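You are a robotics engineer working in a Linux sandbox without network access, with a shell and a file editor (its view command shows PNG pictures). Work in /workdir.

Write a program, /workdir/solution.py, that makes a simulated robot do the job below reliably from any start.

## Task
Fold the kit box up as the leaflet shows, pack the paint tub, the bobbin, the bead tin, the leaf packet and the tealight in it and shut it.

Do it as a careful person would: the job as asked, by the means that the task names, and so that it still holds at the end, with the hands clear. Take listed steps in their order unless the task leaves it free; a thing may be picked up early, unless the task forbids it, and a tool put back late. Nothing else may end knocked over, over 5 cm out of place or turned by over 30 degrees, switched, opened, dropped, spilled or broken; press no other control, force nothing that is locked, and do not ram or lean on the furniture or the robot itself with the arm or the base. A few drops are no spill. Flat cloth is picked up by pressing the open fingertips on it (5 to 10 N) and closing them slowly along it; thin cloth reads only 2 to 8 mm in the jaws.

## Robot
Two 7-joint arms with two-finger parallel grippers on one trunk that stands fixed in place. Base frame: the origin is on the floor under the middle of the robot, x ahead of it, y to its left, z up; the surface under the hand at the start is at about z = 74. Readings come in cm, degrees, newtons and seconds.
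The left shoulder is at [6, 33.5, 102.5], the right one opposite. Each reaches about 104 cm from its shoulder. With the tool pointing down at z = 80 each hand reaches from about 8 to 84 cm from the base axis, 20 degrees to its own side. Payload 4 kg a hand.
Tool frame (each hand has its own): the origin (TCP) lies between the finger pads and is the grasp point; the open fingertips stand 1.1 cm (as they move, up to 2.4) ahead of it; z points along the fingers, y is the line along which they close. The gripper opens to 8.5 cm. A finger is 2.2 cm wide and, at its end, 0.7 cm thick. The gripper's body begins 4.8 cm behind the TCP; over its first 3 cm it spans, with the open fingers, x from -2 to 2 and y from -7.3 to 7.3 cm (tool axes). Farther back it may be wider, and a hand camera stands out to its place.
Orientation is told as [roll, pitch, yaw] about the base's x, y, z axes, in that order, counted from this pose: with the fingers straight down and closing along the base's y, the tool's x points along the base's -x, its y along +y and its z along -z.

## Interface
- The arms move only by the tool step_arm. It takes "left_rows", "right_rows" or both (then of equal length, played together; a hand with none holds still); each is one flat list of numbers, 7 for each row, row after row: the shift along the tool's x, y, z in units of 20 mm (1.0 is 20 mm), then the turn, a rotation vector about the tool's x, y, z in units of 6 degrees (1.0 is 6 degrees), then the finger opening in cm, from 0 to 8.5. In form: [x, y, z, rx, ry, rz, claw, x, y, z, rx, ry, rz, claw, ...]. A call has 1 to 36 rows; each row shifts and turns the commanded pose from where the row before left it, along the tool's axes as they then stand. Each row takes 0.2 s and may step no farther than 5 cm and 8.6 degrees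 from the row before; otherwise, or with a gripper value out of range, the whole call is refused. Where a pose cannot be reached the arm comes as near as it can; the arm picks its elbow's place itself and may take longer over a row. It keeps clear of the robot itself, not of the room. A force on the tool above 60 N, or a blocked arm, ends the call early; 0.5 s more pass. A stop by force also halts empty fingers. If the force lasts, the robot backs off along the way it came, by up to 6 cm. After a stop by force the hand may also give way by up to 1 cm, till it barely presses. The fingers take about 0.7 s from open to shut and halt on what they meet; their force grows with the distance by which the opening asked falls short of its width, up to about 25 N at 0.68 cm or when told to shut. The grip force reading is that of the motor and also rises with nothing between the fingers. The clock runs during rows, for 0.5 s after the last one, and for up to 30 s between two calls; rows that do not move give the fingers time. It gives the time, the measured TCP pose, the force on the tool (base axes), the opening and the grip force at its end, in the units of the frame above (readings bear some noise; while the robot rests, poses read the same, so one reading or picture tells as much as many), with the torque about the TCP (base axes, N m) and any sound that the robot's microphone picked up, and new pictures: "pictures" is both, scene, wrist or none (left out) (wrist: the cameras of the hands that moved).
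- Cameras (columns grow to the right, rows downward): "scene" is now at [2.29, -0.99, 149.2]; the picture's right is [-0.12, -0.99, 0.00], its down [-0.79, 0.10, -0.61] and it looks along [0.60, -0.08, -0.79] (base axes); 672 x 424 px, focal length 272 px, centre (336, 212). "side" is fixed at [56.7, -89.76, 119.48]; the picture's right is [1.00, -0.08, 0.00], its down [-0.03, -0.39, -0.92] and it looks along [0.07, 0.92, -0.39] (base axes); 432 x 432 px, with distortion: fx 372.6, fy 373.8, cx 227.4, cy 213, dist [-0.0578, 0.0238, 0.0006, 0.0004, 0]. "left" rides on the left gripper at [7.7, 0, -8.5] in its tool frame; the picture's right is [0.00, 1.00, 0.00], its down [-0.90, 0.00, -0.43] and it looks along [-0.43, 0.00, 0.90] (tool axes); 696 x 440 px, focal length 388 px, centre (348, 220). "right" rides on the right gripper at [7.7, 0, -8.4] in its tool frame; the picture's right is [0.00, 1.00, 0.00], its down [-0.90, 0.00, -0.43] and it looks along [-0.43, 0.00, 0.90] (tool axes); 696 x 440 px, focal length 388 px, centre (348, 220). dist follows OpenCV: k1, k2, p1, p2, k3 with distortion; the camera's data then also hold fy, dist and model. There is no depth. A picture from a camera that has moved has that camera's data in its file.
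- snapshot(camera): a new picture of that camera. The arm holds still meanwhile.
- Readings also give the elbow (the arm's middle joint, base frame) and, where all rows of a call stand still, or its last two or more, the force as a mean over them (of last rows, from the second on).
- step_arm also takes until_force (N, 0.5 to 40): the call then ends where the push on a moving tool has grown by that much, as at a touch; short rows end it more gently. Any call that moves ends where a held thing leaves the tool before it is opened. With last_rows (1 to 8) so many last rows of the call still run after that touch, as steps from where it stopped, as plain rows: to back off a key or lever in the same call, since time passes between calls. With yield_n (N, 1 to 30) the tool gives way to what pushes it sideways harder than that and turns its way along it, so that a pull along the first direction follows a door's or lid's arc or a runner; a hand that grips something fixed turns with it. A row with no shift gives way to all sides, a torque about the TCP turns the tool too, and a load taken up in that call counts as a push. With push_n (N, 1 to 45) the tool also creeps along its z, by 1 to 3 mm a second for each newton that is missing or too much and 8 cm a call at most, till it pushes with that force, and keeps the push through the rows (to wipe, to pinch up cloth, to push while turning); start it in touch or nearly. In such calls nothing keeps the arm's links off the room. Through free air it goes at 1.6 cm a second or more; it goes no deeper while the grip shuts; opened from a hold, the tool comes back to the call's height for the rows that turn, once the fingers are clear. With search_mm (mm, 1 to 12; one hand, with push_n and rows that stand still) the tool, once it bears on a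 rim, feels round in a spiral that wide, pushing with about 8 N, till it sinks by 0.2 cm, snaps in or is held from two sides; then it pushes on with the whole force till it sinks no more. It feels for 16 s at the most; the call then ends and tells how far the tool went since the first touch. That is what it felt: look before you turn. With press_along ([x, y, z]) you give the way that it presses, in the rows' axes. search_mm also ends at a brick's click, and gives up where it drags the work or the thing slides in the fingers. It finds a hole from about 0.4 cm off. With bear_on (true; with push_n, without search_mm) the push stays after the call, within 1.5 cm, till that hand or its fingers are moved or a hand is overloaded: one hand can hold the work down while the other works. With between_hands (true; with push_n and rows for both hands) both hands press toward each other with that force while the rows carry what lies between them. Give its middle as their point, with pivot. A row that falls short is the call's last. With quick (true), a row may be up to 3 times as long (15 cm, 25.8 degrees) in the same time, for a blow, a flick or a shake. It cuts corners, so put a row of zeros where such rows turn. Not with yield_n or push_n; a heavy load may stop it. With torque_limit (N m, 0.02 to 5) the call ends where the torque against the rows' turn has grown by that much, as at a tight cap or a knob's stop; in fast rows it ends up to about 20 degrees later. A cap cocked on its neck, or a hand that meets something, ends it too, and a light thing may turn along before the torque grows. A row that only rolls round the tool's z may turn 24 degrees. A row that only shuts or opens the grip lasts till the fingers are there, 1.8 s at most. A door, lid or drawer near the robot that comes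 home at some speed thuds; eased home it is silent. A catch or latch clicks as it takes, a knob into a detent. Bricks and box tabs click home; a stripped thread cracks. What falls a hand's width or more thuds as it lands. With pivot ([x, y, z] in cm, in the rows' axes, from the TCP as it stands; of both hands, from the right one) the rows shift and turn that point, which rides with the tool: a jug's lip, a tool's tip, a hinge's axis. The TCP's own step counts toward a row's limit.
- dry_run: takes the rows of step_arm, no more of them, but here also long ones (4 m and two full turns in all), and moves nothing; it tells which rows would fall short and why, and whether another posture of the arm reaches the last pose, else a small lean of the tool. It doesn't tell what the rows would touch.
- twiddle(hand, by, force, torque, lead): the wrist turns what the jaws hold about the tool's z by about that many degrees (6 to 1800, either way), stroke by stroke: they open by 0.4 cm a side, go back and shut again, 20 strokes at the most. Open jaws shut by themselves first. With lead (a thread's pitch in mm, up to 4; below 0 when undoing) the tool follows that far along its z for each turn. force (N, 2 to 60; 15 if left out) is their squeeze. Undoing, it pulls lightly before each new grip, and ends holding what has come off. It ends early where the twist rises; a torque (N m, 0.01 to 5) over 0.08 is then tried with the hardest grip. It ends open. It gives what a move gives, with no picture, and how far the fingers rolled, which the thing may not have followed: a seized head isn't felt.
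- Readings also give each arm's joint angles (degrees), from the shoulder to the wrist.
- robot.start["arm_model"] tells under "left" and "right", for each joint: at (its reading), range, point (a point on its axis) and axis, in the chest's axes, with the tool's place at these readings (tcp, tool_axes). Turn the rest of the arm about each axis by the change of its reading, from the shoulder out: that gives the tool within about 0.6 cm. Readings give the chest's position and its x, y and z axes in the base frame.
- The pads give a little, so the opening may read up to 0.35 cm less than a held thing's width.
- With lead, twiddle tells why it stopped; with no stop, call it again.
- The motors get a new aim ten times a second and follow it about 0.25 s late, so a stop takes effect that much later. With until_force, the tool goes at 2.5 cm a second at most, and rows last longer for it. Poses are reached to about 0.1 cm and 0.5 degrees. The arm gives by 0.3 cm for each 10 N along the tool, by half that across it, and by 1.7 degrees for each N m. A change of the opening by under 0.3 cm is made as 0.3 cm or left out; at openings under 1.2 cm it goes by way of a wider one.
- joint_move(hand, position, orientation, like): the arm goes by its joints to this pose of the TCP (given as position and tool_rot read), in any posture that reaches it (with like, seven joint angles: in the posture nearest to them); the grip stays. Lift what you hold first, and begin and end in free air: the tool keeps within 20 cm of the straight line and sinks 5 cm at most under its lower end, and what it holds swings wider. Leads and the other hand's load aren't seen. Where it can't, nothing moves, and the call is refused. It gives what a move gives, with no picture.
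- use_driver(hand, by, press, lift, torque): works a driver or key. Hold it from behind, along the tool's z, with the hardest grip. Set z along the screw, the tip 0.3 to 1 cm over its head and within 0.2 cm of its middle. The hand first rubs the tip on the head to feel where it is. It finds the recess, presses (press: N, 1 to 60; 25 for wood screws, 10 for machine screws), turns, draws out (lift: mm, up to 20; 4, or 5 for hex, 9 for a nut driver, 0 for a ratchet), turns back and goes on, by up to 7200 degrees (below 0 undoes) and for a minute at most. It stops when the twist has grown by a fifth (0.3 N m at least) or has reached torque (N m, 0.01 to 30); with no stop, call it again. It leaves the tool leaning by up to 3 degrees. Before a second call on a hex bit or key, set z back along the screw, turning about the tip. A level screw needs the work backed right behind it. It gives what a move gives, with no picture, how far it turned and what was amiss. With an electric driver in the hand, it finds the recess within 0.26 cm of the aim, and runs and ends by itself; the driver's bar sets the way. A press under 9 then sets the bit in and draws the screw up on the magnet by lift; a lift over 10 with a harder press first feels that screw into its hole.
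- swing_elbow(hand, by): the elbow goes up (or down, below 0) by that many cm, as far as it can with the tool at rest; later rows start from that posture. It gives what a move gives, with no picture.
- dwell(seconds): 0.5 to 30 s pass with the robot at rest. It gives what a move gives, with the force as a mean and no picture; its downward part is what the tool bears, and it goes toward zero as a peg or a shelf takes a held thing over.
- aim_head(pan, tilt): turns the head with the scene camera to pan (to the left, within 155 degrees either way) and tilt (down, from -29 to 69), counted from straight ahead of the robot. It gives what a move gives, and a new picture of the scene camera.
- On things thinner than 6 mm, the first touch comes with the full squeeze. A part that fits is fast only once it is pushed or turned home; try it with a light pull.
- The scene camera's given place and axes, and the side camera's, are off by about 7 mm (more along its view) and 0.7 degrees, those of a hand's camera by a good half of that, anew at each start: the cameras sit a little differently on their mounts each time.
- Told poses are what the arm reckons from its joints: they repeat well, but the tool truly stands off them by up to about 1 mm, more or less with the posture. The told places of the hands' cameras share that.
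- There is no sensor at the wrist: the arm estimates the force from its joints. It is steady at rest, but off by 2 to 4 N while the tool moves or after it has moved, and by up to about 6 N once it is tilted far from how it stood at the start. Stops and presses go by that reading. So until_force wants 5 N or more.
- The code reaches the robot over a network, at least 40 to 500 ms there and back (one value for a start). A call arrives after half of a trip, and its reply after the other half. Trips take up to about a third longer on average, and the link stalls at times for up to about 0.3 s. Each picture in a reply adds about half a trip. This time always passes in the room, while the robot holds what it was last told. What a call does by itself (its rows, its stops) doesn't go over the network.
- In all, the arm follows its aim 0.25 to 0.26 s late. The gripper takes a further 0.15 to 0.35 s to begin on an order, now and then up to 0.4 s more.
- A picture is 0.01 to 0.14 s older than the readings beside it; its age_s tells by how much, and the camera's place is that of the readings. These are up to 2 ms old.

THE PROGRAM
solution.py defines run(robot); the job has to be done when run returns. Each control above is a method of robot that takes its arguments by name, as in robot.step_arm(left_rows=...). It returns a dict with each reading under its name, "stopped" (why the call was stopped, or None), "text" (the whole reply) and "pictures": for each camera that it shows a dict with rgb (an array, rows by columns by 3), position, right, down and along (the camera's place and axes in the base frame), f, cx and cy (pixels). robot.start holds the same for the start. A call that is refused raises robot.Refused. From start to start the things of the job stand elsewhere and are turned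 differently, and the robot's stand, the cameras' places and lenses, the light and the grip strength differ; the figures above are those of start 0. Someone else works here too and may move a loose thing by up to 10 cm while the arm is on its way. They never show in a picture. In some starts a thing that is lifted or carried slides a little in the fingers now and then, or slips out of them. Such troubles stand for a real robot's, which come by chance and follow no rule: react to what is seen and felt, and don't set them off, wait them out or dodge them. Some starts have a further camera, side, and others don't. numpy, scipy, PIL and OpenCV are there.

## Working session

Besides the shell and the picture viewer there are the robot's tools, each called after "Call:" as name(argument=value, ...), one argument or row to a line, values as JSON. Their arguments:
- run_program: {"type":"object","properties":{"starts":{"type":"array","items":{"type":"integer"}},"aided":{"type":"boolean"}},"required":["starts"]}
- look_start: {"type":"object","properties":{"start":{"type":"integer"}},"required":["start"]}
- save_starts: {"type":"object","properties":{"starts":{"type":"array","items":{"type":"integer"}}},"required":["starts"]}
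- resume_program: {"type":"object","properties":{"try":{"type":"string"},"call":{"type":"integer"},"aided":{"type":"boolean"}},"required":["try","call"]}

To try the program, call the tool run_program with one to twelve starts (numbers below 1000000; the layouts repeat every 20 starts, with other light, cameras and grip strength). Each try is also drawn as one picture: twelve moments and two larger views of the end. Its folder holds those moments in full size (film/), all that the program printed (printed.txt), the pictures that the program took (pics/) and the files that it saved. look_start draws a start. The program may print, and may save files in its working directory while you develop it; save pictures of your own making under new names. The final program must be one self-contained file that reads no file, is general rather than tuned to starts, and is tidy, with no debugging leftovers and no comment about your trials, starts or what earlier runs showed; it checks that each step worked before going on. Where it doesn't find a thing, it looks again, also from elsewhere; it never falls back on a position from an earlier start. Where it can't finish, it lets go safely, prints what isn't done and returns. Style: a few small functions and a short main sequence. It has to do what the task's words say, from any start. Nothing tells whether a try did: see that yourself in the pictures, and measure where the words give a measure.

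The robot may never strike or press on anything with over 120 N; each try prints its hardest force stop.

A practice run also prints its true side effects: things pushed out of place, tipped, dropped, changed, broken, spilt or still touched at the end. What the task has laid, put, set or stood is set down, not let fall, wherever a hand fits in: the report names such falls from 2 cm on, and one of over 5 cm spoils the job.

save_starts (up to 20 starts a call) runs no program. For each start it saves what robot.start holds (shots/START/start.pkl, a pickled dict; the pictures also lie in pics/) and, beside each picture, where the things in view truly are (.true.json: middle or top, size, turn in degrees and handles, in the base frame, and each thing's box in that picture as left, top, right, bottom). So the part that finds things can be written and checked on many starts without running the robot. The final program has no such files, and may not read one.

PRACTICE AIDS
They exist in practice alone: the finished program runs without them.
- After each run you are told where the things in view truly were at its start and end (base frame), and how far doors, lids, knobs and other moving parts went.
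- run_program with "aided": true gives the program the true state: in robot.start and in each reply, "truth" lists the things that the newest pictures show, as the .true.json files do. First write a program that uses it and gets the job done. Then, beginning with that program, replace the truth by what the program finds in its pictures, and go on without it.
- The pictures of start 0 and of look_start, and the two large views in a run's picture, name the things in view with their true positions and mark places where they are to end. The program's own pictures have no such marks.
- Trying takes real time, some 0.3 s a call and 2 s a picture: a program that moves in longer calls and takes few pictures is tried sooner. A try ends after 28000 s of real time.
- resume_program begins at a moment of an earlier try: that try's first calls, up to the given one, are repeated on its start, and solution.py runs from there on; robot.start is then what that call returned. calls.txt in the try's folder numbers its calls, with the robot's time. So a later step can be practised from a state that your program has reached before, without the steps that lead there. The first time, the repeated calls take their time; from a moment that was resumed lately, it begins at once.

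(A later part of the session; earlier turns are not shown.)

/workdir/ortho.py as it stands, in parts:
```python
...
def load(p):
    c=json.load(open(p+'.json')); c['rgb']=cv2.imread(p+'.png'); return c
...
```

```bash
cd /workdir; cat prim.py; for f in e13 e14 e17 e18 e19 e20; do echo "#### $f"; cat $f.py; done; cat mk.sh lg.sh last.sh
```

```text
def lean(yaw,n,a): return ori(yaw,a*n[0],a*n[1])
def arm(x,h): return x.L if h=='L' else x.R
def up(x,h,z=14):
    A=arm(x,h); p=A.p.copy(); t=p+A.R@[0,0,tipz(A.g)]; p[2]+=max(0,74+z-t[2]); return (p,A.R,A.g)
def spin(x,h,yaw):
    """turn about the vertical to the given unwrapped yaw"""
    A=arm(x,h); y0=getattr(A,'yaw',0); n=int(abs(yaw-y0)//60)+1
    if yaw==y0: return []
    t=A.p+A.R@[0,0,tipz(A.g)]; A.yaw=yaw; out=[]
    for i in range(1,n+1):
        R=A.R@Rot.from_euler('z',-(yaw-y0)*i/n,degrees=True).as_matrix()
        out.append((A.p,R,A.g))
    return out
def turn(x,h,yaw):
    w=spin(x,h,yaw)
    if w: x.go(**{h:w},w=22,quiet=True)
def hold(x,h,px,py,R):
    x.go(**{h:[up(x,h,9),x.tip(px,py,9,R),x.tip(px,py,1,R),x.tip(px,py,-0.8,R,0,0.4)]},tag='hold')
def lift(x,h,yaw,H,n,Lp,upto=50,g=4,tilt=7,bite=0.55):
    H=np.array(H,float); n=np.array(n,float); R=lean(yaw,n,tilt); off=(0,np.sign(R[:2,1]@n)*g/2,0)
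    P=lambda r,z,v=None:x.tip(*(H+n*r),z,R,g,v,off)
    o=x.go(**{h:[up(x,h,9),P(Lp+0.8,9),P(Lp+0.8,0.6),P(Lp+0.8,-0.35,0.3)]},tag='table')
    z0=o[arm(x,h).n+'_position'][2]-P(0,0)[0][2]; log('z0',round(z0,2))
    x.go(**{h:[P(Lp+0.8,z0),P(Lp+0.1,z0-0.05)]+[P((Lp-bite)*cd(a),z0-0.05+(Lp-0.25)*sd(a)) for a in range(0,upto+1,5)]},v=0.3,tag='lift')
    x.go(**{h:[P(Lp*cd(upto)+1,Lp*sd(upto)),P(Lp+1.5,Lp*sd(upto))]},v=1,tag='let go')
def fold(x,h,yaw,H,n,Lp,upto,tilt=30,back=1.3):
    H=np.array(H,float); n=np.array(n,float); R=lean(yaw,n,tilt); off=(0,-np.sign(R[:2,1]@n)*0.7,0)
    Q=lambda r,z,v=None:x.tip(*(H+n*r),z,R,0,v,off); k=90-tilt
    def C(a):
        if a<k: return Q(Lp*cd(a)-back*cd(k),max(0.7,0.125+Lp*sd(a)-back*sd(k)))
        return Q((Lp-back)*cd(a),0.125+(Lp-back)*sd(a))
    x.go(**{h:[Q(Lp+2,5),Q(Lp+2,5),Q(Lp+1,0.8)]},v=1.5,quiet=True)
    x.go(**{h:[C(a) for a in np.linspace(20,upto,23)]+[C(upto)]*3},v=0.5,tag='fold')
    x.go(**{h:[C(a) for a in np.linspace(upto,70,7)]+[Q(Lp*0.7+1,Lp+2)]},v=1,tag='release')
def ear(x,h,yaw,s,e,side=72,upto=140,r=4.2,hh=1.3):
    a=np.array([0,s*cd(side),sd(side)]); m=np.array([0,-s*sd(side),cd(side)]); H=np.array([e*6.85,s*9.65,0.125]); ex=np.array([e,0,0])
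    R=ori(yaw,0,s*(90-side))
    def C(f,d=0,v=None):
        nn=np.array(ex*sd(f)-m*cd(f)); w=0.125+1.1*abs(nn@R[:,0])+0.8*abs(nn@R[:,1])
        return x.tip(*(H+a*(hh+d)+r*(ex*cd(f)+m*sd(f))+nn*w),R,0,v)
    x.go(**{h:[up(x,h,8),C(-20,6),C(-20,0.5)]},quiet=True)
    x.go(**{h:[C(f) for f in np.linspace(-5,upto,16)]},v=1,tag='ear')
    x.go(**{h:[C(f) for f in np.linspace(upto,70,6)]+[C(65,6)]},v=2,tag='release')
def bear(x,h,px,py,R,n=24,dx=-0.4):
    x.go(**{h:[up(x,h,9),x.tip(px,py,9,R),x.tip(px,py,0.6,R)]},quiet=True)
    x.go(**{h:[x.tip(px+dx,py,0.3,R)]*4},push_n=n,bear_on=True,press_along=list(R.T@[0,0,-1.]),tag='bear'); arm(x,h).sync(x.o)
def rot(axis,deg): return Rot.from_rotvec(np.array(axis,float)*deg,degrees=True).as_matrix()
def walk(x,h,yaw,H,n,Lp,sig,upto=50,bite=0.7,g=4,rise=1.4,dl=6,out=0,verbose=False):
    """tool y along the hinge; sig: +1 -> the body rolls toward e=z x n (finger 2 is on that side)"""
    A=arm(x,h); H=np.array([*H,0.]); n=np.array([*n,0.]); Z=np.array([0,0,1.]); e=np.cross(Z,n)*sig; R0=ori(yaw)
    sx=-np.sign(R0[:,0]@n); sy=np.sign(R0[:,1]@e); rho=np.degrees(np.arcsin((rise-0.15)/(g+0.7))); dep=g*np.tan(np.radians(rho))
    def P(r,z,d,ro=0,second=False,t=0,v=None):
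        R=rot(np.cross(Z,n),t)@rot(np.cross(Z,e),ro)@rot(np.cross(e,n),d)@R0
        off=(sx*1.1,sy*g/2,-dep) if second else (sx*1.1,-sy*g/2,0)
        return x.tip(*(H+n*r+Z*z+e*(g/2 if second else -g/2)),R,g,v,off)
    x.go(**{h:[up(x,h,9),P(Lp+1,9,dl),P(Lp+1,0.5,dl)]},quiet=True)
    x.go(**{h:P(Lp+1,-0.5,dl,v=0.2)},until_force=5,quiet=2); pos=lambda:np.array(x.o[A.n+'_position'])
    z0=pos()[2]-P(0,0,dl)[0][2]
    x.go(**{h:[P(Lp+1,z0,dl),P(Lp-1.5,z0,dl,v=0.2)]},until_force=5,quiet=2)
    r0=Lp+(pos()-P(Lp,0,dl)[0])@(x.B@n); log(f'z0={z0:.2f} r0={r0:.2f}')
    C=lambda a,*k,**kk:P((r0-bite)*cd(a),z0+(r0-bite*0.7)*sd(a),*k,**kk); a0=np.degrees(np.arcsin(rise/Lp))
    x.go(**{h:[C(0,dl)]*2+[C(a0*q,dl,rho*max(0,1.25*q-0.25)) for q in np.linspace(0,1,6)[1:]]},v=0.5,tag='lift',quiet=not verbose and 2)
    x.go(**{h:[C(a0,dl/2,rho),C(a0,0,rho),C(a0,-dl/2,rho,True)]},tag='yaw',quiet=not verbose and 2)
    aa=np.linspace(a0,upto,13)[1:]; w=[C(a,np.interp(a,[a0,(a0+upto)/2,upto],[-dl/2,-dl/2,0]),np.interp(a,[a0,(a0+upto)/2],[rho,0]),True,np.interp(a,[a0,upto],[0,out])) for a in aa]
    for i in (range(0,12,3) if verbose else [0]): x.go(**{h:w[i:i+3] if verbose else w},v=1,tag='arc')
    x.go(**{h:[P(r0+1,r0*sd(upto),0,0,True),P(r0+1.5,r0*sd(upto),0,0,True)]},v=1.5,tag='off')
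def pry(x,h,yaw,H,n,Lp,upto=50,bite=0.8,zh=0,verbose=False):
    A=arm(x,h); H=np.array([*H,0.]); n=np.array([*n,0.]); Z=np.array([0,0,1.]); R=ori(yaw); off=(-round(R[:,0]@n)*1.1,-round(R[:,1]@n)*0.7,0)
    P=lambda r,z,v=None:x.tip(*(H+n*r+Z*z),R,0,v,off); pos=lambda:np.array(x.o[A.n+'_position'])
    x.go(**{h:[up(x,h,8),P(Lp+1,8),P(Lp+1,0.5)]},quiet=True)
    x.go(**{h:P(Lp+1,-0.5,0.2)},until_force=5,quiet=2); z0=pos()[2]-P(0,0)[0][2]
    x.go(**{h:[P(Lp+1,z0-0.08)]*2},quiet=2); x.go(**{h:[P(Lp-1.5,z0-0.08,0.2)]},until_force=7,quiet=2)
    r0=Lp+(pos()-P(Lp,0)[0])@(x.B@n); log(f'z0={z0:.2f} r0={r0:.2f}')
    C=lambda a:P(r0-Lp+(Lp-bite)*cd(a),z0+(Lp-bite)*sd(a)+zh*min(1,a/20))
    w=[C(0)]+[C(a) for a in np.linspace(0,upto,15)]
    for i in (range(0,16,4) if verbose else [0]): x.go(**{h:w[i:i+4] if verbose else w},v=0.5,tag='pry')
    x.go(**{h:[P(Lp*cd(upto)+1,Lp*sd(upto)+zh+1),P(Lp+1.5,Lp*sd(upto))]},v=1.5,tag='off')
def chain(fw,psi,r):
    c=np.array([-7.15,0.125])+4.85*np.array([-cd(fw),sd(fw)])
    wt=max(min(psi*0.75,90),psi-90)
    c=c+0.75*np.array([-cd(fw+wt),sd(fw+wt)]); a=fw+psi
    return c+r*np.array([-cd(a),sd(a)])+0.125*np.array([-sd(a),-cd(a)])
def fold2(x,h,yaw,H,n,Lp,upto,back=0.95,deep=1.0,verbose=False,tilt=30,dwell=0):
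    H=np.array(H,float); n=np.array(n,float)
    def Q(r,z,t=tilt,v=None):
        R=lean(yaw,n,t); return x.tip(*(H+n*r),z,R,0,v,(0,-np.sign(R[:2,1]@n)*0.7,0))
    k=90-tilt; r=Lp-back
    def C(a,d=0):
        if a<k: return Q((Lp-0.2)*cd(a)-back*cd(k),max(0.75,0.125+(Lp-0.2)*sd(a)-back*sd(k)))
        return Q(r*cd(a)+0.125*sd(a),0.125+r*sd(a)-0.125*cd(a)-d,min(tilt,180-a))
    x.go(**{h:[Q(Lp+2,5),Q(Lp+2,5),Q(Lp+1,0.8)]},v=1.5,quiet=True)
    x.go(**{h:[C(a) for a in np.linspace(15,135,21)]},v=0.5,tag='fold')
    w=[C(a,deep*(a-135)/(upto-135)) for a in np.linspace(135,upto,9)[1:]]
    for i in (range(0,8,2) if verbose else [0]): x.go(**{h:w[i:i+2] if verbose else w},v=0.5,tag='over')
    if dwell: x.wait(dwell)
    x.go(**{h:[C(a) for a in np.linspace(upto,80,8)]+[Q(Lp*0.5+1,Lp+2)]},v=1,tag='release')
def ear2(x,h,yaw,s,e,side=84,start=-70,upto=140,r=4.2,hh=1.5):
    a=np.array([0,s*cd(side),sd(side)]); m=np.array([0,-s*sd(side),cd(side)]); H=np.array([e*6.85,s*9.65,0.125]); ex=np.array([e,0,0])
    R=ori(yaw,0,s*10)
    def C(f,d=0,v=None):
        nn=np.array(ex*sd(f)-m*cd(f)); w=0.125+1.1*abs(nn@R[:,0])+0.8*abs(nn@R[:,1])
        return x.tip(*(H+a*(hh+d)+r*(ex*cd(f)+m*sd(f))+nn*w),R,0,v)
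    x.go(**{h:[up(x,h,8),C(start,6),C(start,0.5)]},quiet=True)
    x.go(**{h:[C(f) for f in np.linspace(start,upto,22)]},v=1,tag='ear')
    x.go(**{h:[C(f) for f in np.linspace(upto,70,6)]+[C(65,6)]},v=2,tag='release')
def unbear(x,h,z=10):
    x.go(**{h:up(x,h,z+1.5)},quiet=2); arm(x,h).sync(x.o)
def fold3(x,h,yaw,H,n,Lp,upto,back=0.75,tilt=33,hold=6,first=132):
    A=arm(x,h); H=np.array([*H,0.]); n=np.array([*n,0.]); Z=np.array([0,0,1.]); R=lean(yaw,n,tilt); off=(0,-np.sign(R[:,1]@n)*0.7,0)
    Q=lambda r,z,v=None:x.tip(*(H+n*r+Z*z),R,0,v,off); k=90-tilt; r=Lp-back
    def C(a):
        if a<k: return Q((Lp-0.1)*cd(a)-back*cd(k),max(0.85,0.125+(Lp-0.1)*sd(a)-back*sd(k)))
        return Q(r*cd(a)+0.125*sd(a),0.125+r*sd(a)-0.125*cd(a))
    def seen():
        d=x.B.T@(np.array(x.o[A.n+'_position'])-Q(0,0.125)[0]); u,w=d@n,d[2]
        return np.degrees(np.arctan2(w,u)+np.arcsin(0.125/np.hypot(u,w))),np.hypot(u,w)
    x.go(**{h:[Q(Lp+2,5),Q(Lp+2,5),Q(Lp+1,0.9)]},v=1.5,quiet=True)
    x.go(**{h:[C(a) for a in np.linspace(15,first,21)]},v=0.5,tag='fold'); log('seen %.1f r %.2f'%seen())
    err=np.zeros(3); t0=None
    for i in range(7):
        aim=min(upto,first+(i+1)*(upto-first)/2); p=C(aim)
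        x.go(**{h:[(p[0]+err,p[1],0)]*2},v=0.3,tag='over'); log('seen %.1f r %.2f'%seen())
        err=A.p-np.array(x.o[A.n+'_position'])
        if aim==upto and seen()[0]>upto-0.7: break
    x.wait(hold); log('seen %.1f r %.2f'%seen())
    x.go(**{h:[C(a) for a in np.linspace(upto,80,8)]+[Q(Lp*0.5+1,Lp+2)]},v=1,tag='release')

def nudge(x,h,s,a,r=4.2):
    """set the side s (+1 left) to angle a: from inside if a<88 else from outside"""
    if a<88:
        R=ori(0); D=lambda a,r=r:x.tip(0,s*(9.65+r*cd(a)-0.125*sd(a)),0.125+r*sd(a),R,0,None,(0,s*0.7,0))
        x.go(**{h:[up(x,h,8),D(108,8),D(108)]+[D(q) for q in np.linspace(100,a,5)]+[D(95),D(95,8)]},v=1.5,tag='out')
    else:
        R=ori(0,0,s*20); C=lambda a,r=r:x.tip(0,s*(9.65+r*cd(a)+0.125*sd(a)),0.125+r*sd(a),R,0,None,(0,-s*0.7,0))
        x.go(**{h:[up(x,h,8),C(55,9),C(58)]+[C(q) for q in np.linspace(70,a,6)]+[C(a)]*3+[C(75),C(70,8)]},v=1.5,tag='in')
def front_up(x,h,Y,psi_end=75):
    pry(x,h,0,(-12,Y),(-1,0),5.4,50,zh=0.5); x.rebase()
    P=lambda X_,z,v=None:x.tip(X_,Y,z,ori(0),0,v,(-1.1,0,0))
    x.go(**{h:[P(-18.5,3),P(-18.5,0.3),P(-16.7,0.3,0.5)]},quiet=2)
    def E(fw,psi,d=1.2):
        e=chain(fw,psi,4.65); return P(e[0]+0.4,e[1]-d)
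    x.go(**{h:[E(2,20),E(5,27),E(9,33),E(14,38),E(20,40)]+[E(a,40,np.interp(a,[35,55],[1.2,1.6])) for a in range(25,61,5)]+[P(*chain(a,40,2.9)) for a in range(65,96,5)]},v=1,tag='up90')
    x.go(**{h:[P(*chain(92,q,np.interp(q,[40,70],[2.9,3.6]))) for q in range(45,psi_end+1,5)]},v=0.5,tag='pre-roll'); x.wait(2)
    x.go(**{h:[P(*chain(92,40,3.4)),P(*chain(70,35,3.4)),P(*chain(40,20,3.4)),P(-17,11)]},v=1.5,tag='release')
def roll(x,h,Y,yaw,g=3.4):
    R=ori(yaw); sg=np.sign(R[0,1])
    P=lambda X_,z,g=g,o=0.7:x.tip(X_,Y,z,R,g,None,(0,sg*(g/2+o),0))
    x.go(**{h:[P(-15,11),P(-15,11),P(-14,7.5)]},quiet=True)
    x.go(**{h:[P(*chain(a,35,2.9)) for a in range(45,96,5)]},v=1,tag='up90')
    for qs in ((40,45,50,55,60),(65,70,75),(80,85,90)):
        x.go(**{h:[P(*chain(92,q,np.interp(q,[40,70],[2.9,3.4]))) for q in qs]},v=0.5,tag=f'roll{qs[-1]}')
    for z in (4.6,3.9,3.0,2.0):
        x.go(**{h:P(-7.3+g,z,g,0)},v=0.3,tag=f'z{z}')
    for q in (2.7,2.0,1.4,0.8,0):
        x.go(**{h:[P(-7.3+max(q,0.9)/2+q/2,2.0,q,0)]*3},tag=f'g{q}')
def roll2(x,h,Y,yaw,r0=3.9,r1=2.6,t0=5):
    sg=np.sign(ori(yaw)[0,1]); g0=-6.47+r0+7.95
    def P(c,g,o=0,t=t0): return x.tip(c[0],Y,c[1],ori(yaw,-t),g,None,(0,sg*(g/2+o),0))
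    x.go(**{h:[P((-15,11),g0),P((-15,11),g0),P((-14,7.5),g0,0.7)]},quiet=True)
    x.go(**{h:[P(chain(a,35,2.9),g0,0.7) for a in range(45,96,5)]},v=1,tag='up90')
    x.go(**{h:[P(chain(92,q,np.interp(q,[40,90],[2.9,r0+0.6])),g0,0.7) for q in range(40,91,5)]},v=0.5,tag='roll90')
    def C(th):
        r=np.interp(th,[0,90],[r1,r0]); c=np.array([-6.47+r*sd(th)+0.125*cd(th),5.29-r*cd(th)+0.125*sd(th)])
        return P(c,c[0]+np.interp(th,[40,70],[7.35,7.95]),0,np.interp(th,[20,60],[0,t0]))
    for th in (80,70,60,50,40,30,20,10,0):
        x.go(**{h:[C(th+5),C(th),C(th)]},v=0.5,tag=f'th{th}')
    p=C(0)
    x.go(**{h:[(p[0],p[1],0)]*3},tag='shut')
    x.go(**{h:[(p[0]-[0,0,1.5],p[1],0)]},v=0.2,tag='down')
def roll3(x,h,Y,yaw,g0=4.3):
    sg=np.sign(ori(yaw)[0,1])
    def P(c,g=g0,o=0,t=0): return x.tip(c[0],Y,c[1],ori(yaw,-t),g,None,(0,sg*(g/2+o),0))
    x.go(**{h:[P((-15,11)),P((-15,11)),P((-14,7.5),o=0.7)]},quiet=True)
    x.go(**{h:[P(chain(a,35,2.9),o=0.7) for a in range(45,96,5)]+[P(chain(92,q,np.interp(q,[40,90],[2.9,3.7])),o=0.7) for q in range(40,91,5)]},v=1,tag='roll90')
    x.go(**{h:[P((-3.6,4.0))]},v=0.3,tag='z4')
    x.go(**{h:[P((-3.4,2.0))]},v=0.3,tag='z2')
    x.go(**{h:[P((-3.2,0.3))]},v=0.3,tag='z0')
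    for g in (3.6,3.0,2.5,2.0,1.5,1.0,0):
        x.go(**{h:[P((-7.35+max(g,1.0)/2+g/2,np.interp(g,[1,3],[0.45,0.3])),g)]*3},tag=f'g{g}')
def roll4(x,h,Y,yaw,r=4.0):
    sg=np.sign(ori(yaw)[0,1]); g0=-6.45+r+7.95
    def P(c,g,o=0,t=0): return x.tip(c[0],Y,c[1],ori(yaw,-t),g,None,(0,sg*(g/2+o),0))
    x.go(**{h:[P((-15,11),g0),P((-15,11),g0),P((-14,7.5),g0,0.7)]},quiet=True)
    x.go(**{h:[P(chain(a,35,2.9),g0,0.7) for a in range(45,96,5)]+[P(chain(92,q,np.interp(q,[40,85],[2.9,r+0.6])),g0,0.7) for q in range(40,86,5)]},v=1,tag='roll90')
    def C(th):
        c=np.array([-6.42+r*sd(th)+0.125*cd(th),np.interp(th,[50,90],[4.75,5.1])-r*cd(th)+0.125*sd(th)])
        return P(c,c[0]+np.interp(th,[40,70],[7.35,7.95]))
    x.go(**{h:[C(th) for th in range(88,50,-4)]},v=0.5,tag='th52')
    x.go(**{h:[C(th) for th in range(48,19,-4)]},v=0.5,tag='th20')
    def W(t,gg): return x.tip(-7.3,Y,4.9-r+0.3,ori(yaw,-t),0,None,(0,-sg*gg/2,0))
    x.go(**{h:[W(0,2.0)]*3},tag='shut')
    for i in range(3):
        for t in (6,-3):
            g=x.o[arm(x,h).n+'_grip_width']; x.go(**{h:[W(t,g)]*2},w=1.5,tag=f't{t}')
def drag(x,h,yaw,dx,Y=0):
    R=ori(yaw); T=x.tip
    x.go(**{h:[up(x,h,9),T(-6.78,Y,9,R,4),T(-6.78,Y,9,R,4),T(-6.78,Y,2,R,4),T(-6.78,Y,2,R,0),T(-6.78,Y,2,R,0)]},v=2,tag='pinch')
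    x.go(**{h:[T(-6.78+dx,Y,2,R,0)]},v=1,tag='drag')
    x.go(**{h:[T(-6.78+dx,Y,2,R,4)]*2+[T(-6.78+dx,Y,9,R,4)]},tag='free'); x.rebase()
def back_up(x,h,Y):
    pry(x,h,0,(7.15,Y),(1,0),22.25,36,bite=0.6,verbose=True); x.rebase()
def foldv(x,h,yaw,H,n,Lp,upto,back=0.85,hold=5,bite=0.4):
    """vertical tool, side face"""
    H=np.array([*H,0.]); n=np.array([*n,0.]); Z=np.array([0,0,1.]); R=ori(yaw); off=(-round(R[:,0]@n)*1.1,0,0)
    Q=lambda r,z,v=None:x.tip(*(H+n*r+Z*z),R,0,v,off); r=Lp-back
    def C(a):
        if a<90:
            b=np.interp(a,[40,80],[bite,0]); return Q((Lp-b)*cd(a)+0.125*sd(a),max(0.25,0.125+(Lp-b)*sd(a)-back))
        return Q(r*cd(a)+0.125*sd(a),0.125+r*sd(a)-0.125*cd(a))
    x.go(**{h:[Q(Lp+1.2,3),Q(Lp+1.2,0.25)]},v=1.5,quiet=True)
    x.go(**{h:[C(14)]*2+[C(a) for a in np.linspace(15,90,16)]},v=0.5,tag='fold')
    x.go(**{h:[C(a) for a in np.linspace(95,upto,12)]},v=0.5,tag='over'); x.wait(hold)
    x.go(**{h:[C(a) for a in np.linspace(upto,90,8)]+[Q(1.5,Lp),Q(1.5,Lp+3)]},v=1,tag='release')
#### e13
def run(robot):
    x=X(robot); T=x.tip
    x.go(L=T(0,8,12,ori(0,0,25)),R=T(0,-18,12,ori()),quiet=True,pics='both')
    bear(x,'L',0,6,ori(0,0,25)); x.rebase()
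    pry(x,'R',0,(0,-9.65),(0,-1),4.85); x.rebase(); fold3(x,'R',0,(0,-9.65),(0,-1),4.85,148,hold=4); nudge(x,'R',-1,80)
    x.go(R=T(0,-14,14,ori()),pics='wrist',tag='look')
    unbear(x,'L'); x.go(L=T(0,15,9,ori(0,0,7)),quiet=True); turn(x,'R',-270)
    bear(x,'R',0,-5,ori(-270,0,-20)); x.rebase()
    pry(x,'L',0,(0,9.65),(0,1),4.85); x.rebase(); fold3(x,'L',0,(0,9.65),(0,1),4.85,148,hold=4); nudge(x,'L',1,80)
    x.rebase()
    ear2(x,'L',0,1,-1,80,-50); ear2(x,'L',0,1,1,80,-50); nudge(x,'L',1,95)
    unbear(x,'R'); x.go(R=T(0,-14,12,ori(-270)),L=T(0,10,14,ori()),quiet=True); turn(x,'R',0); turn(x,'L',270)
    bear(x,'L',0,5,ori(270,0,20)); x.rebase()
    ear2(x,'R',0,-1,-1,80,-50); ear2(x,'R',0,-1,1,80,-50); nudge(x,'R',-1,95)
    unbear(x,'L'); x.go(R=T(2,-10,20,ori(0,0,-20)),L=T(-10,10,20,ori(270)),quiet=True); turn(x,'L',0); turn(x,'R',-270); x.snap('side','scene')
#### e14
def run(robot):
    x=X(robot); T=x.tip; x.rebase(); Y=2; x.R.yaw=-270; x.L.yaw=0
    turn(x,'R',-180)
    bear(x,'R',4,-2.5,ori(-180,15,-22)); x.rebase()
    front_up(x,'L',Y)
    turn(x,'L',270); x.snap('side','left')
#### e17
def run(robot):
    x=X(robot); T=x.tip; x.rebase(); Y=1.5; x.R.yaw=-180; x.L.yaw=270
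    roll4(x,'L',Y,270); x.wait(2); x.snap('left')
    x.L.sync(x.o);x.go(L=[(x.L.p,x.L.R,3)]*3,tag='open'); x.go(L=up(x,'L',15),pics='wrist',tag='up'); x.wait(2)
#### e18
def run(robot):
    x=X(robot); T=x.tip; x.rebase(); Y=1.5; x.R.yaw=-180; x.L.yaw=270; R=ori(270)
    x.go(L=[T(-6.3,Y,8,R),T(-6.3,Y,8,R),T(-6.3,Y,5.8,R)],quiet=True)
    for z in (5.0,4.6,4.2,3.8): x.go(L=T(-6.3,Y,z,R),v=0.2,tag=f'z{z}')
    log(x.o['text'][-600:])
    x.go(L=T(-6.3,Y,12,R),pics='wrist',tag='up'); x.wait(3)
#### e19
def run(robot):
    x=X(robot); T=x.tip; x.rebase(); x.R.yaw=-180; x.L.yaw=270
    unbear(x,'R',12); x.go(R=T(8,-12,14,ori(-180)),quiet=True); turn(x,'R',0)
    drag(x,'L',270,-7.3)
    turn(x,'L',180)
    bear(x,'L',-1,2,ori(180,-15,22)); x.rebase()
    x.go(R=T(18,-5,16,ori(0)),pics='both',tag='look')
    back_up(x,'R',-3)
    x.snap('side')
#### e20
def run(robot):
    x=X(robot); T=x.tip; x.snap('scene'); x.rebase(); x.R.yaw=0; x.L.yaw=270
    x.go(R=T(24,-6,16,ori(0)),L=up(x,'L',10),pics='both',tag='look')
    bear(x,'L',16,4,ori(270,-5,25)); x.rebase()
    pry(x,'R',0,(25.4,-4),(1,0),4.0); x.rebase()
    foldv(x,'R',0,(25.4,-4),(1,0),4.0,177)
    x.go(R=T(22,-8,12,ori(0)),pics='both',tag='look')
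    pry(x,'R',0,(19,-9.2),(0,-1),4.1); x.rebase()
    fold3(x,'R',0,(19,-9.2),(0,-1),4.1,147,hold=4)
    x.go(R=T(22,-8,12,ori(0)),pics='both',tag='look')
#!/bin/bash
cat xlib.py "$@" > solution.py; python3 -m py_compile solution.py
#!/bin/bash
d=$(ls -d runs/*|tail -1); date +%T; grep -v seen $d/log.txt | sed 's/box(0.0,0.0,0.[12]) y-\?[01] //; s/L([^|]*R(/R(/' | cut -c1-${1:-190}; echo $d $(tail -1 $d/calls.txt)
#!/bin/bash
# montage of the last try's pictures after the start ones: last.sh [dir] [max]
d=${1:-$(ls -d runs/* | tail -1)}
python3 - "$d" "${2:-6}" <<'PY'
import sys,glob
from PIL import Image
fs=sorted(f for f in glob.glob(sys.argv[1]+'/pics/*.png') if '/000_' not in f)[-int(sys.argv[2]):]
W=Image.new('RGB',(696*2,440*((len(fs)+1)//2)))
for i,f in enumerate(fs): W.paste(Image.open(f),((i%2)*696,(i//2)*440))
W.save('v/a.png'); print([f.split('/')[-1] for f in fs])
PY
```

View /workdir/v/a.png

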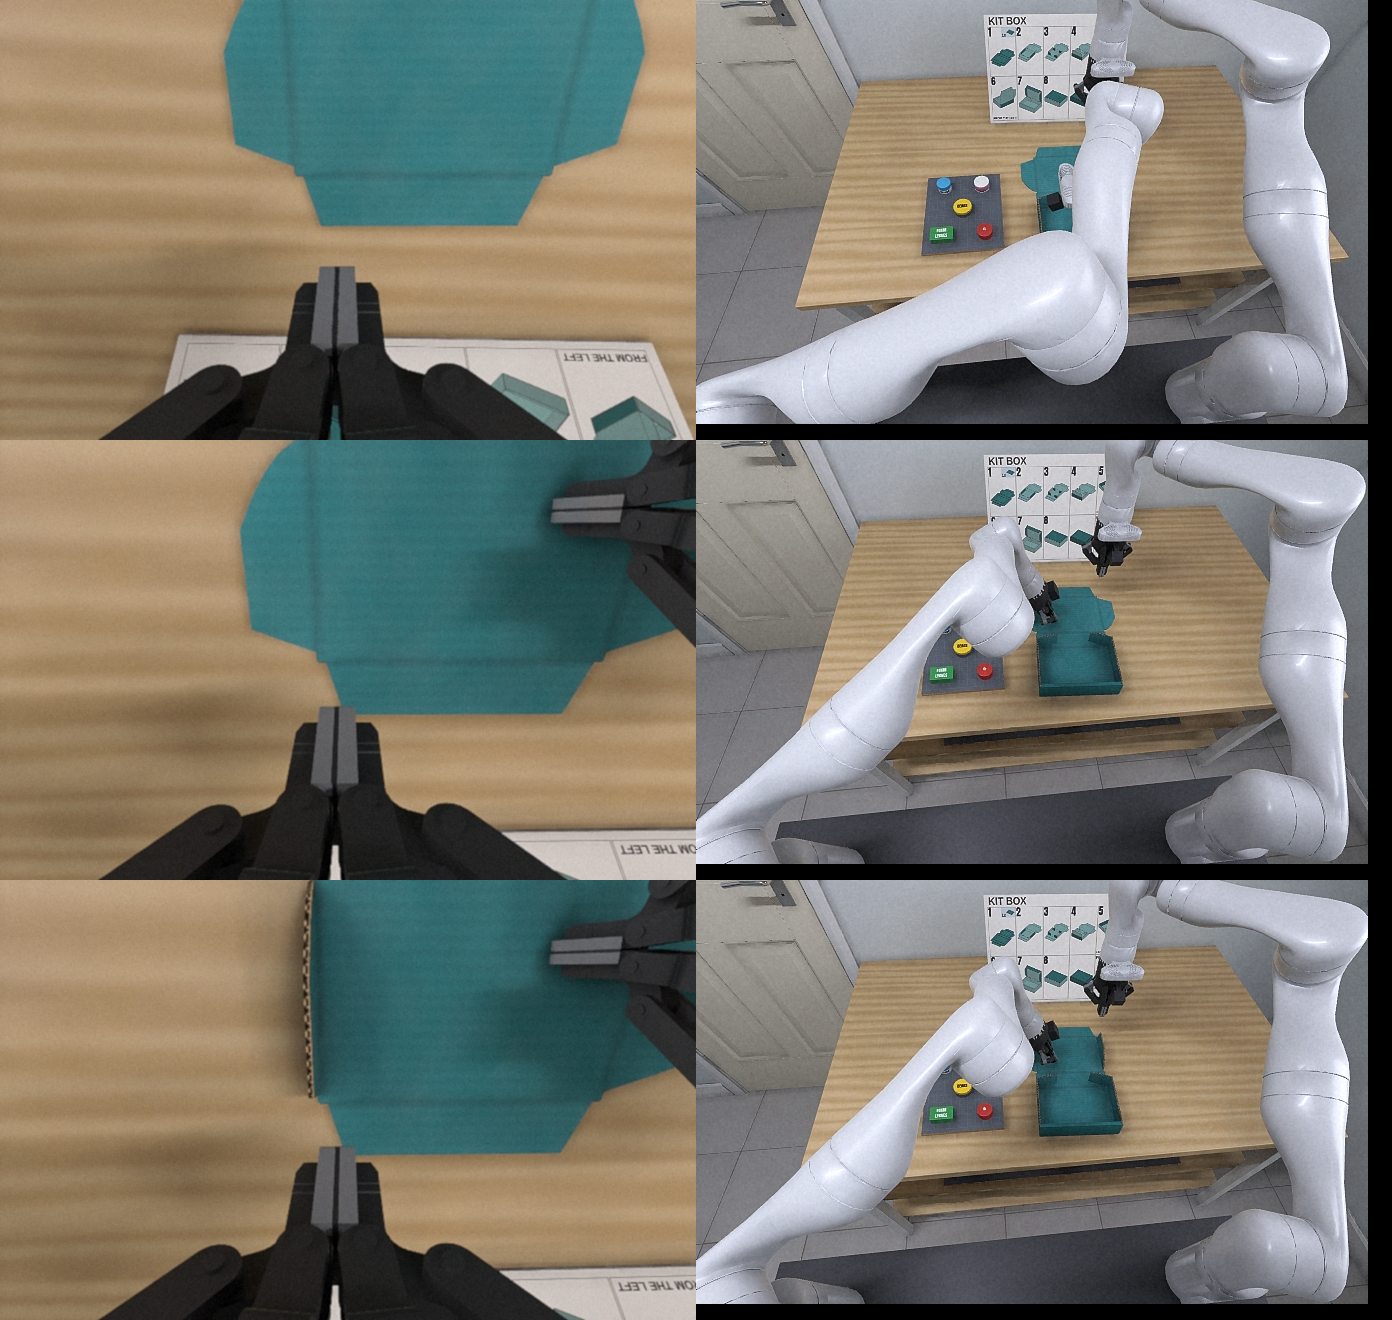

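```bash
cd /workdir; ./lg.sh 220; ls runs/040 runs/040/film start0/pics; cat runs/040/calls.txt | tail -35
```

```text
07:42:28
[snap] #0 | LS=89 RS=90 LFE=90 LBE=73 RBE=67 FW=89 WT=87 IW=92  
[look] #1 R(23.96,-5.99,16.00) F(1.4,-0.5,-0.9) |   
[bear] #3 L(16.02,4.07,0.56) e(0.4,0.1,0.3) F(-2.4,3.4,23.4) |   
z0=-0.02 r0=3.99
[pry] #8 R(28.66,-3.91,2.27) F(0.1,-0.8,-1.4) |  box(-0.3,0.5,0.2) y-3  
[off] #9 R(32.11,-3.88,2.99) F(0.5,0.0,-0.7) |  box(-0.3,0.5,0.2) y-3  
[fold] #11 R(26.69,-3.91,3.14) F(0.6,0.1,-1.7) |  box(0.0,0.0,0.2) y-3  
[over] #12 R(23.37,-3.89,0.34) F(1.2,0.7,0.7) |  box(0.0,0.0,0.2) y-3  
[wait] #13 R(23.37,-3.86,0.35) F(1.2,0.7,0.8) |  box(0.0,0.0,0.2) y-3  
[release] #14 R(28.03,-3.86,6.89) F(1.1,0.2,-1.5) |  box(0.0,0.0,0.2) y-3  
[look] #15 R(22.05,-7.86,12.00) F(0.4,1.2,-1.0) |  box(0.0,0.0,0.2) y-3  
z0=-0.03 r0=4.11
[pry] #20 R(19.05,-12.91,2.59) e(0.0,-0.9,0.1) F(-0.2,-12.0,4.4) | RW=41 box(0.0,0.0,0.2) y-3  
[off] #21 R(18.97,-15.37,3.05) F(1.4,0.2,-0.1) | RW=16 box(0.0,0.0,0.2) y-3  
[fold] #23 R(19.03,-7.66,2.46) F(2.6,-2.2,1.1) | RW=130 box(0.0,0.0,0.2) y-3  
[over] #24 R(19.04,-7.33,2.18) F(2.0,-2.1,2.4) | RW=137 box(0.0,0.0,0.2) y-3  
[over] #25 R(19.00,-6.97,1.74) F(1.8,-1.4,3.7) | RW=148 box(0.0,0.0,0.2) y-3  
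[wait] #26 R(19.00,-6.95,1.72) F(2.0,-1.1,3.3) |  box(0.0,0.0,0.2) y-3  
[release] #27 R(19.00,-12.86,5.71) F(0.9,-0.2,-1.4) | RW=87 box(0.0,0.0,0.2) y-3  
[look] #28 R(22.03,-8.17,11.99) F(1.8,-1.0,-0.9) |  box(0.0,0.0,0.2) y-3  
runs/040_start9 144 390.9 s step_arm
start0/pics:
000_left.json
000_left.png
000_right.json
000_right.png
000_scene.json
000_scene.png
000_side.json
000_side.pngls: cannot access 'runs/040': No such file or directory
ls: cannot access 'runs/040/film': No such file or directory
cat: runs/040/calls.txt: No such file or directory
```

View /workdir/start0/pics/000_scene.png

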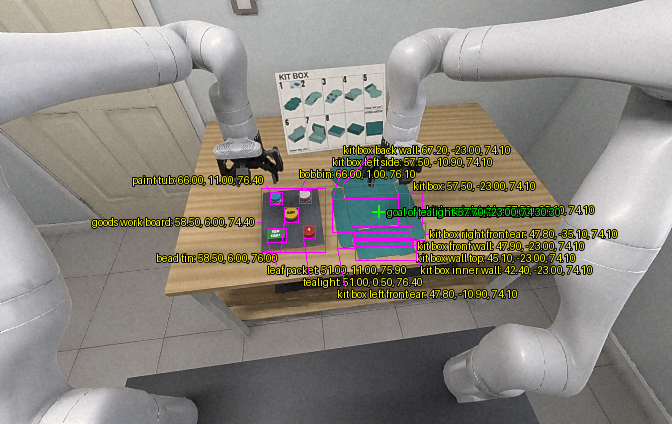

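```bash
cd /workdir; ls v | head -50; ls runs; ls runs/002*/pics | head -30; cat shots/9/pics/*scene*.true.json 2>/dev/null | head -c 3000; ls shots/9 shots/9/pics
```

```text
a.png
o010.png
o012.png
o013.png
scenes0.png
scenes1.png
002_start12
003_start9
004_start9
005_start9
006_start9
007_start9
008_start9
009_start9
010_start9
011_start9
012_start9
013_start9
014_start9
015_start9
016_start9
017_start9
018_start9
019_start9
020_start9
021_start9
022_start9
023_start9
024_start9
025_start9
026_start9
027_start9
028_start9
029_start9
030_start9
031_start9
032_start9
033_start9
034_start9
035_start9
036_start9
037_start9
038_start9
039_start9
040_start9
000_left.json
000_left.png
000_right.json
000_right.png
000_scene.json
000_scene.png
000_side.json
000_side.png
002_right.json
002_right.png
002_scene.json
002_scene.png
003_right.json
003_right.png
003_scene.json
003_scene.png
004_right.json
004_right.png
005_right.json
005_right.png
006_right.json
006_right.png
008_right.json
008_right.png
009_right.json
009_right.png
010_right.json
010_right.png
012_right.json
012_right.png
{"time_s": 0.0, "things": [{"name": "kit box", "centre": [52.5, -18.0, 74.1], "size": [19.3, 14.3, 0.3], "yaw": -90.0, "tilt": 0, "foot_top_z": [74.0, 74.3], "box": [339, 184, 419, 233]}, {"name": "paint tub", "centre": [61.0, 16.0, 76.4], "size": [3.6, 3.6, 3.0], "yaw": -90.0, "tilt": 0, "foot_top_z": [74.9, 77.9], "box": [241, 177, 256, 194]}, {"name": "kit box inside", "top": [52.7, -18.0, 74.3], "size": [16.6, 10.6], "yaw": -90.0}, {"name": "bobbin", "centre": [61.0, 6.0, 76.1], "size": [4.0, 4.0, 2.4], "yaw": -90.0, "tilt": 0, "foot_top_z": [74.9, 77.3], "box": [278, 176, 294, 193]}, {"name": "bead tin", "centre": [53.5, 11.0, 76.0], "size": [4.6, 4.6, 2.2], "yaw": -90.0, "tilt": 0, "foot_top_z":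 [74.9, 77.1], "box": [257, 199, 276, 218]}, {"name": "leaf packet", "centre": [46.0, 16.0, 75.9], "size": [5.6, 3.6, 2.0], "yaw": -90.0, "tilt": 0, "foot_top_z": [74.9, 76.9], "box": [233, 226, 259, 244]}, {"name": "tealight", "centre": [46.0, 5.5, 76.4], "size": [3.8, 3.8, 3.0], "yaw": -90.0, "tilt": 0, "foot_top_z": [74.9, 77.9], "box": [281, 223, 297, 240]}, {"name": "kit box right side", "centre": [52.5, -30.1, 74.1], "moves": "turns", "axis": [-1.0, 0.0, 0.0], "pivot": [52.5, -27.7, 74.1], "now": 0.0, "shut_open": [90.0, 0.0], "box": [407, 183, 437, 226]}, {"name": "kit box right front ear", "centre": [42.8, -30.1, 74.1], "handles": [[40.5, -29.7, 74.1]], "moves": "turns", "axis": [0.0, 1.0, 0.0], "pivot": [45.7, -30.2, 74.1], "now": -0.0, "shut_open": [90.0, 0.0], "box": [419, 224, 440, 246]}, {"name": "goods work board", "centre": [53.5, 11.0, 74.4], "size": [20.0, 24.0, 0.9], "yaw": -90.0, "tilt": 0, "foot_top_z": [74.0, 74.9], "box": [225, 174, 308, 256]}, {"name": "kit box front wall", "centre": [42.9, -18.0, 74.1], "moves": "turns", "axis": [0.0, 1.0, 0.0], "pivot": [45.4, -18.0, 74.1], "now": -0.0, "shut_open": [90.0, 0.0], "box": [344, 227, 424, 251]}, {"name": "kit box wall top", "centre": [40.1, -18.0, 74.1], "moves": "turns", "axis": [0.0, 1.0, 0.0], "pivot": [40.5, -18.0, 74.1], "now": -0.0, "shut_open": [90.0, 0.0], "box": [348, 244, 423, 252]}, {"name": "kit box inner wall", "centre": [37.4, -18.0, 74.1], "handles": [[35.8, -18.0, 74.1]], "moves": "turns", "axis": [0.0, 1.0, 0.0], "pivot": [39.8, -18.0, 74.1], "now": -0.0, "shut_open": [90.0, 0.0], "box": [348, 246, 426, 270]}, {"name": "kit box right back ear", "centre": [62.1, -30.1, 74.1], "handles": [[64.2, -29.7, 74.1]], "moves": "turns", "axis": [0.0, -1.0, 0.0], "pivot": [59.4, -30.2, 74.1], "now":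 0.0, "shut_open": [90.0, 0.0], "box": [404, 169, 423, 185]}, {"name": "kit box back wall", "centre": [62.2, -18.0, 74.1], "moves": "turns", "axis": [0.0, -1.0, 0.0], "pivot": [59.7, -18.0, 74.1], "now": -0.0, "shut_open": [90.0, 0.0], "box": [337, 170, 406, 189]}, {"name": "kit box left side", "centre": [52.5, -5.9, 74.1], "moves": "turns", "axis": [1.0, 0.0, 0.0], "pivot": [52.5, -8.3, 74.1], "now": 0.0, "shut_open": [90.0, 0.0], "box": [321, 189, 344, 234]}]}shots/9:
pics
start.pkl

shots/9/pics:
000_left.json
000_left.png
000_left.true.json
000_right.json
000_right.png
000_right.true.json
000_scene.json
000_scene.png
000_scene.true.json
000_side.json
000_side.png
000_side.true.json
```

```bash
cd /workdir; python3 - <<'E'
import json,glob
seen={}
for f in glob.glob('shots/*/pics/*.true.json'):
    if '/9/' not in f: continue
    for t in json.load(open(f))['things']:
        seen[t['name']]=t
for k,t in seen.items():
    if 'moves' in t: print(k,{q:t[q] for q in t if q not in('name','box','moves')})
print(seen.keys())
from PIL import Image
fs=sorted(glob.glob('runs/002*/pics/*right.png'))
W=Image.new('RGB',(696*2,440*2))
for i,f in enumerate(fs[-4:]): W.paste(Image.open(f),((i%2)*696,(i//2)*440))
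W.save('v/a.png');print(fs)
E
```

```text
kit box right side {'centre': [52.5, -30.1, 74.1], 'axis': [-1.0, 0.0, 0.0], 'pivot': [52.5, -27.7, 74.1], 'now': 0.0, 'shut_open': [90.0, 0.0]}
kit box right front ear {'centre': [42.8, -30.1, 74.1], 'handles': [[40.5, -29.7, 74.1]], 'axis': [0.0, 1.0, 0.0], 'pivot': [45.7, -30.2, 74.1], 'now': -0.0, 'shut_open': [90.0, 0.0]}
kit box front wall {'centre': [42.9, -18.0, 74.1], 'axis': [0.0, 1.0, 0.0], 'pivot': [45.4, -18.0, 74.1], 'now': -0.0, 'shut_open': [90.0, 0.0]}
kit box wall top {'centre': [40.1, -18.0, 74.1], 'axis': [0.0, 1.0, 0.0], 'pivot': [40.5, -18.0, 74.1], 'now': -0.0, 'shut_open': [90.0, 0.0]}
kit box inner wall {'centre': [37.4, -18.0, 74.1], 'handles': [[35.8, -18.0, 74.1]], 'axis': [0.0, 1.0, 0.0], 'pivot': [39.8, -18.0, 74.1], 'now': -0.0, 'shut_open': [90.0, 0.0]}
kit box right back ear {'centre': [62.1, -30.1, 74.1], 'handles': [[64.2, -29.7, 74.1]], 'axis': [0.0, -1.0, 0.0], 'pivot': [59.4, -30.2, 74.1], 'now': 0.0, 'shut_open': [90.0, 0.0]}
kit box back wall {'centre': [62.2, -18.0, 74.1], 'axis': [0.0, -1.0, 0.0], 'pivot': [59.7, -18.0, 74.1], 'now': -0.0, 'shut_open': [90.0, 0.0]}
kit box left side {'centre': [52.5, -5.9, 74.1], 'axis': [1.0, 0.0, 0.0], 'pivot': [52.5, -8.3, 74.1], 'now': 0.0, 'shut_open': [90.0, 0.0]}
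dict_keys(['kit box', 'paint tub', 'kit box inside', 'bobbin', 'bead tin', 'leaf packet', 'tealight', 'kit box right side', 'kit box right front ear', 'goods work board', 'kit box front wall', 'kit box wall top', 'kit box inner wall', 'kit box right back ear', 'kit box back wall', 'kit box left side'])
['runs/002_start12/pics/000_right.png', 'runs/002_start12/pics/002_right.png', 'runs/002_start12/pics/003_right.png', 'runs/002_start12/pics/004_right.png', 'runs/002_start12/pics/005_right.png', 'runs/002_start12/pics/006_right.png', 'runs/002_start12/pics/008_right.png', 'runs/002_start12/pics/009_right.png', 'runs/002_start12/pics/010_right.png', 'runs/002_start12/pics/012_right.png', 'runs/002_start12/pics/013_right.png']
```

View /workdir/v/a.png

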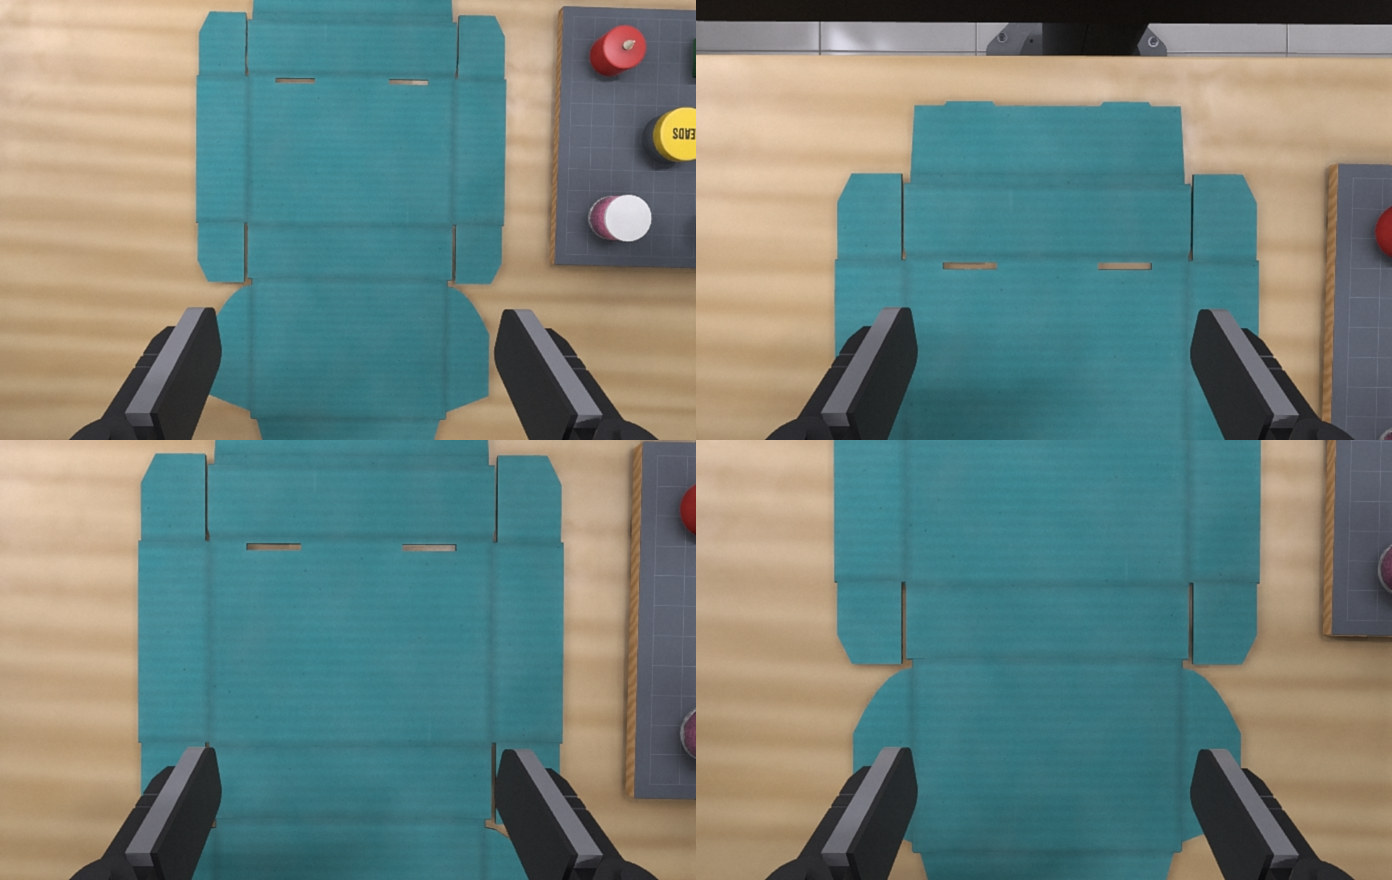

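```bash
cd /workdir; python3 - <<'E'
import json,glob
from PIL import Image
fs=sorted(glob.glob('runs/002*/pics/*right.png'))
W=Image.new('RGB',(696*2,440*2))
for i,f in enumerate(fs[3:7]): W.paste(Image.open(f),((i%2)*696,(i//2)*440))
W.save('v/a.png')
E
```

```text
(no output)
```

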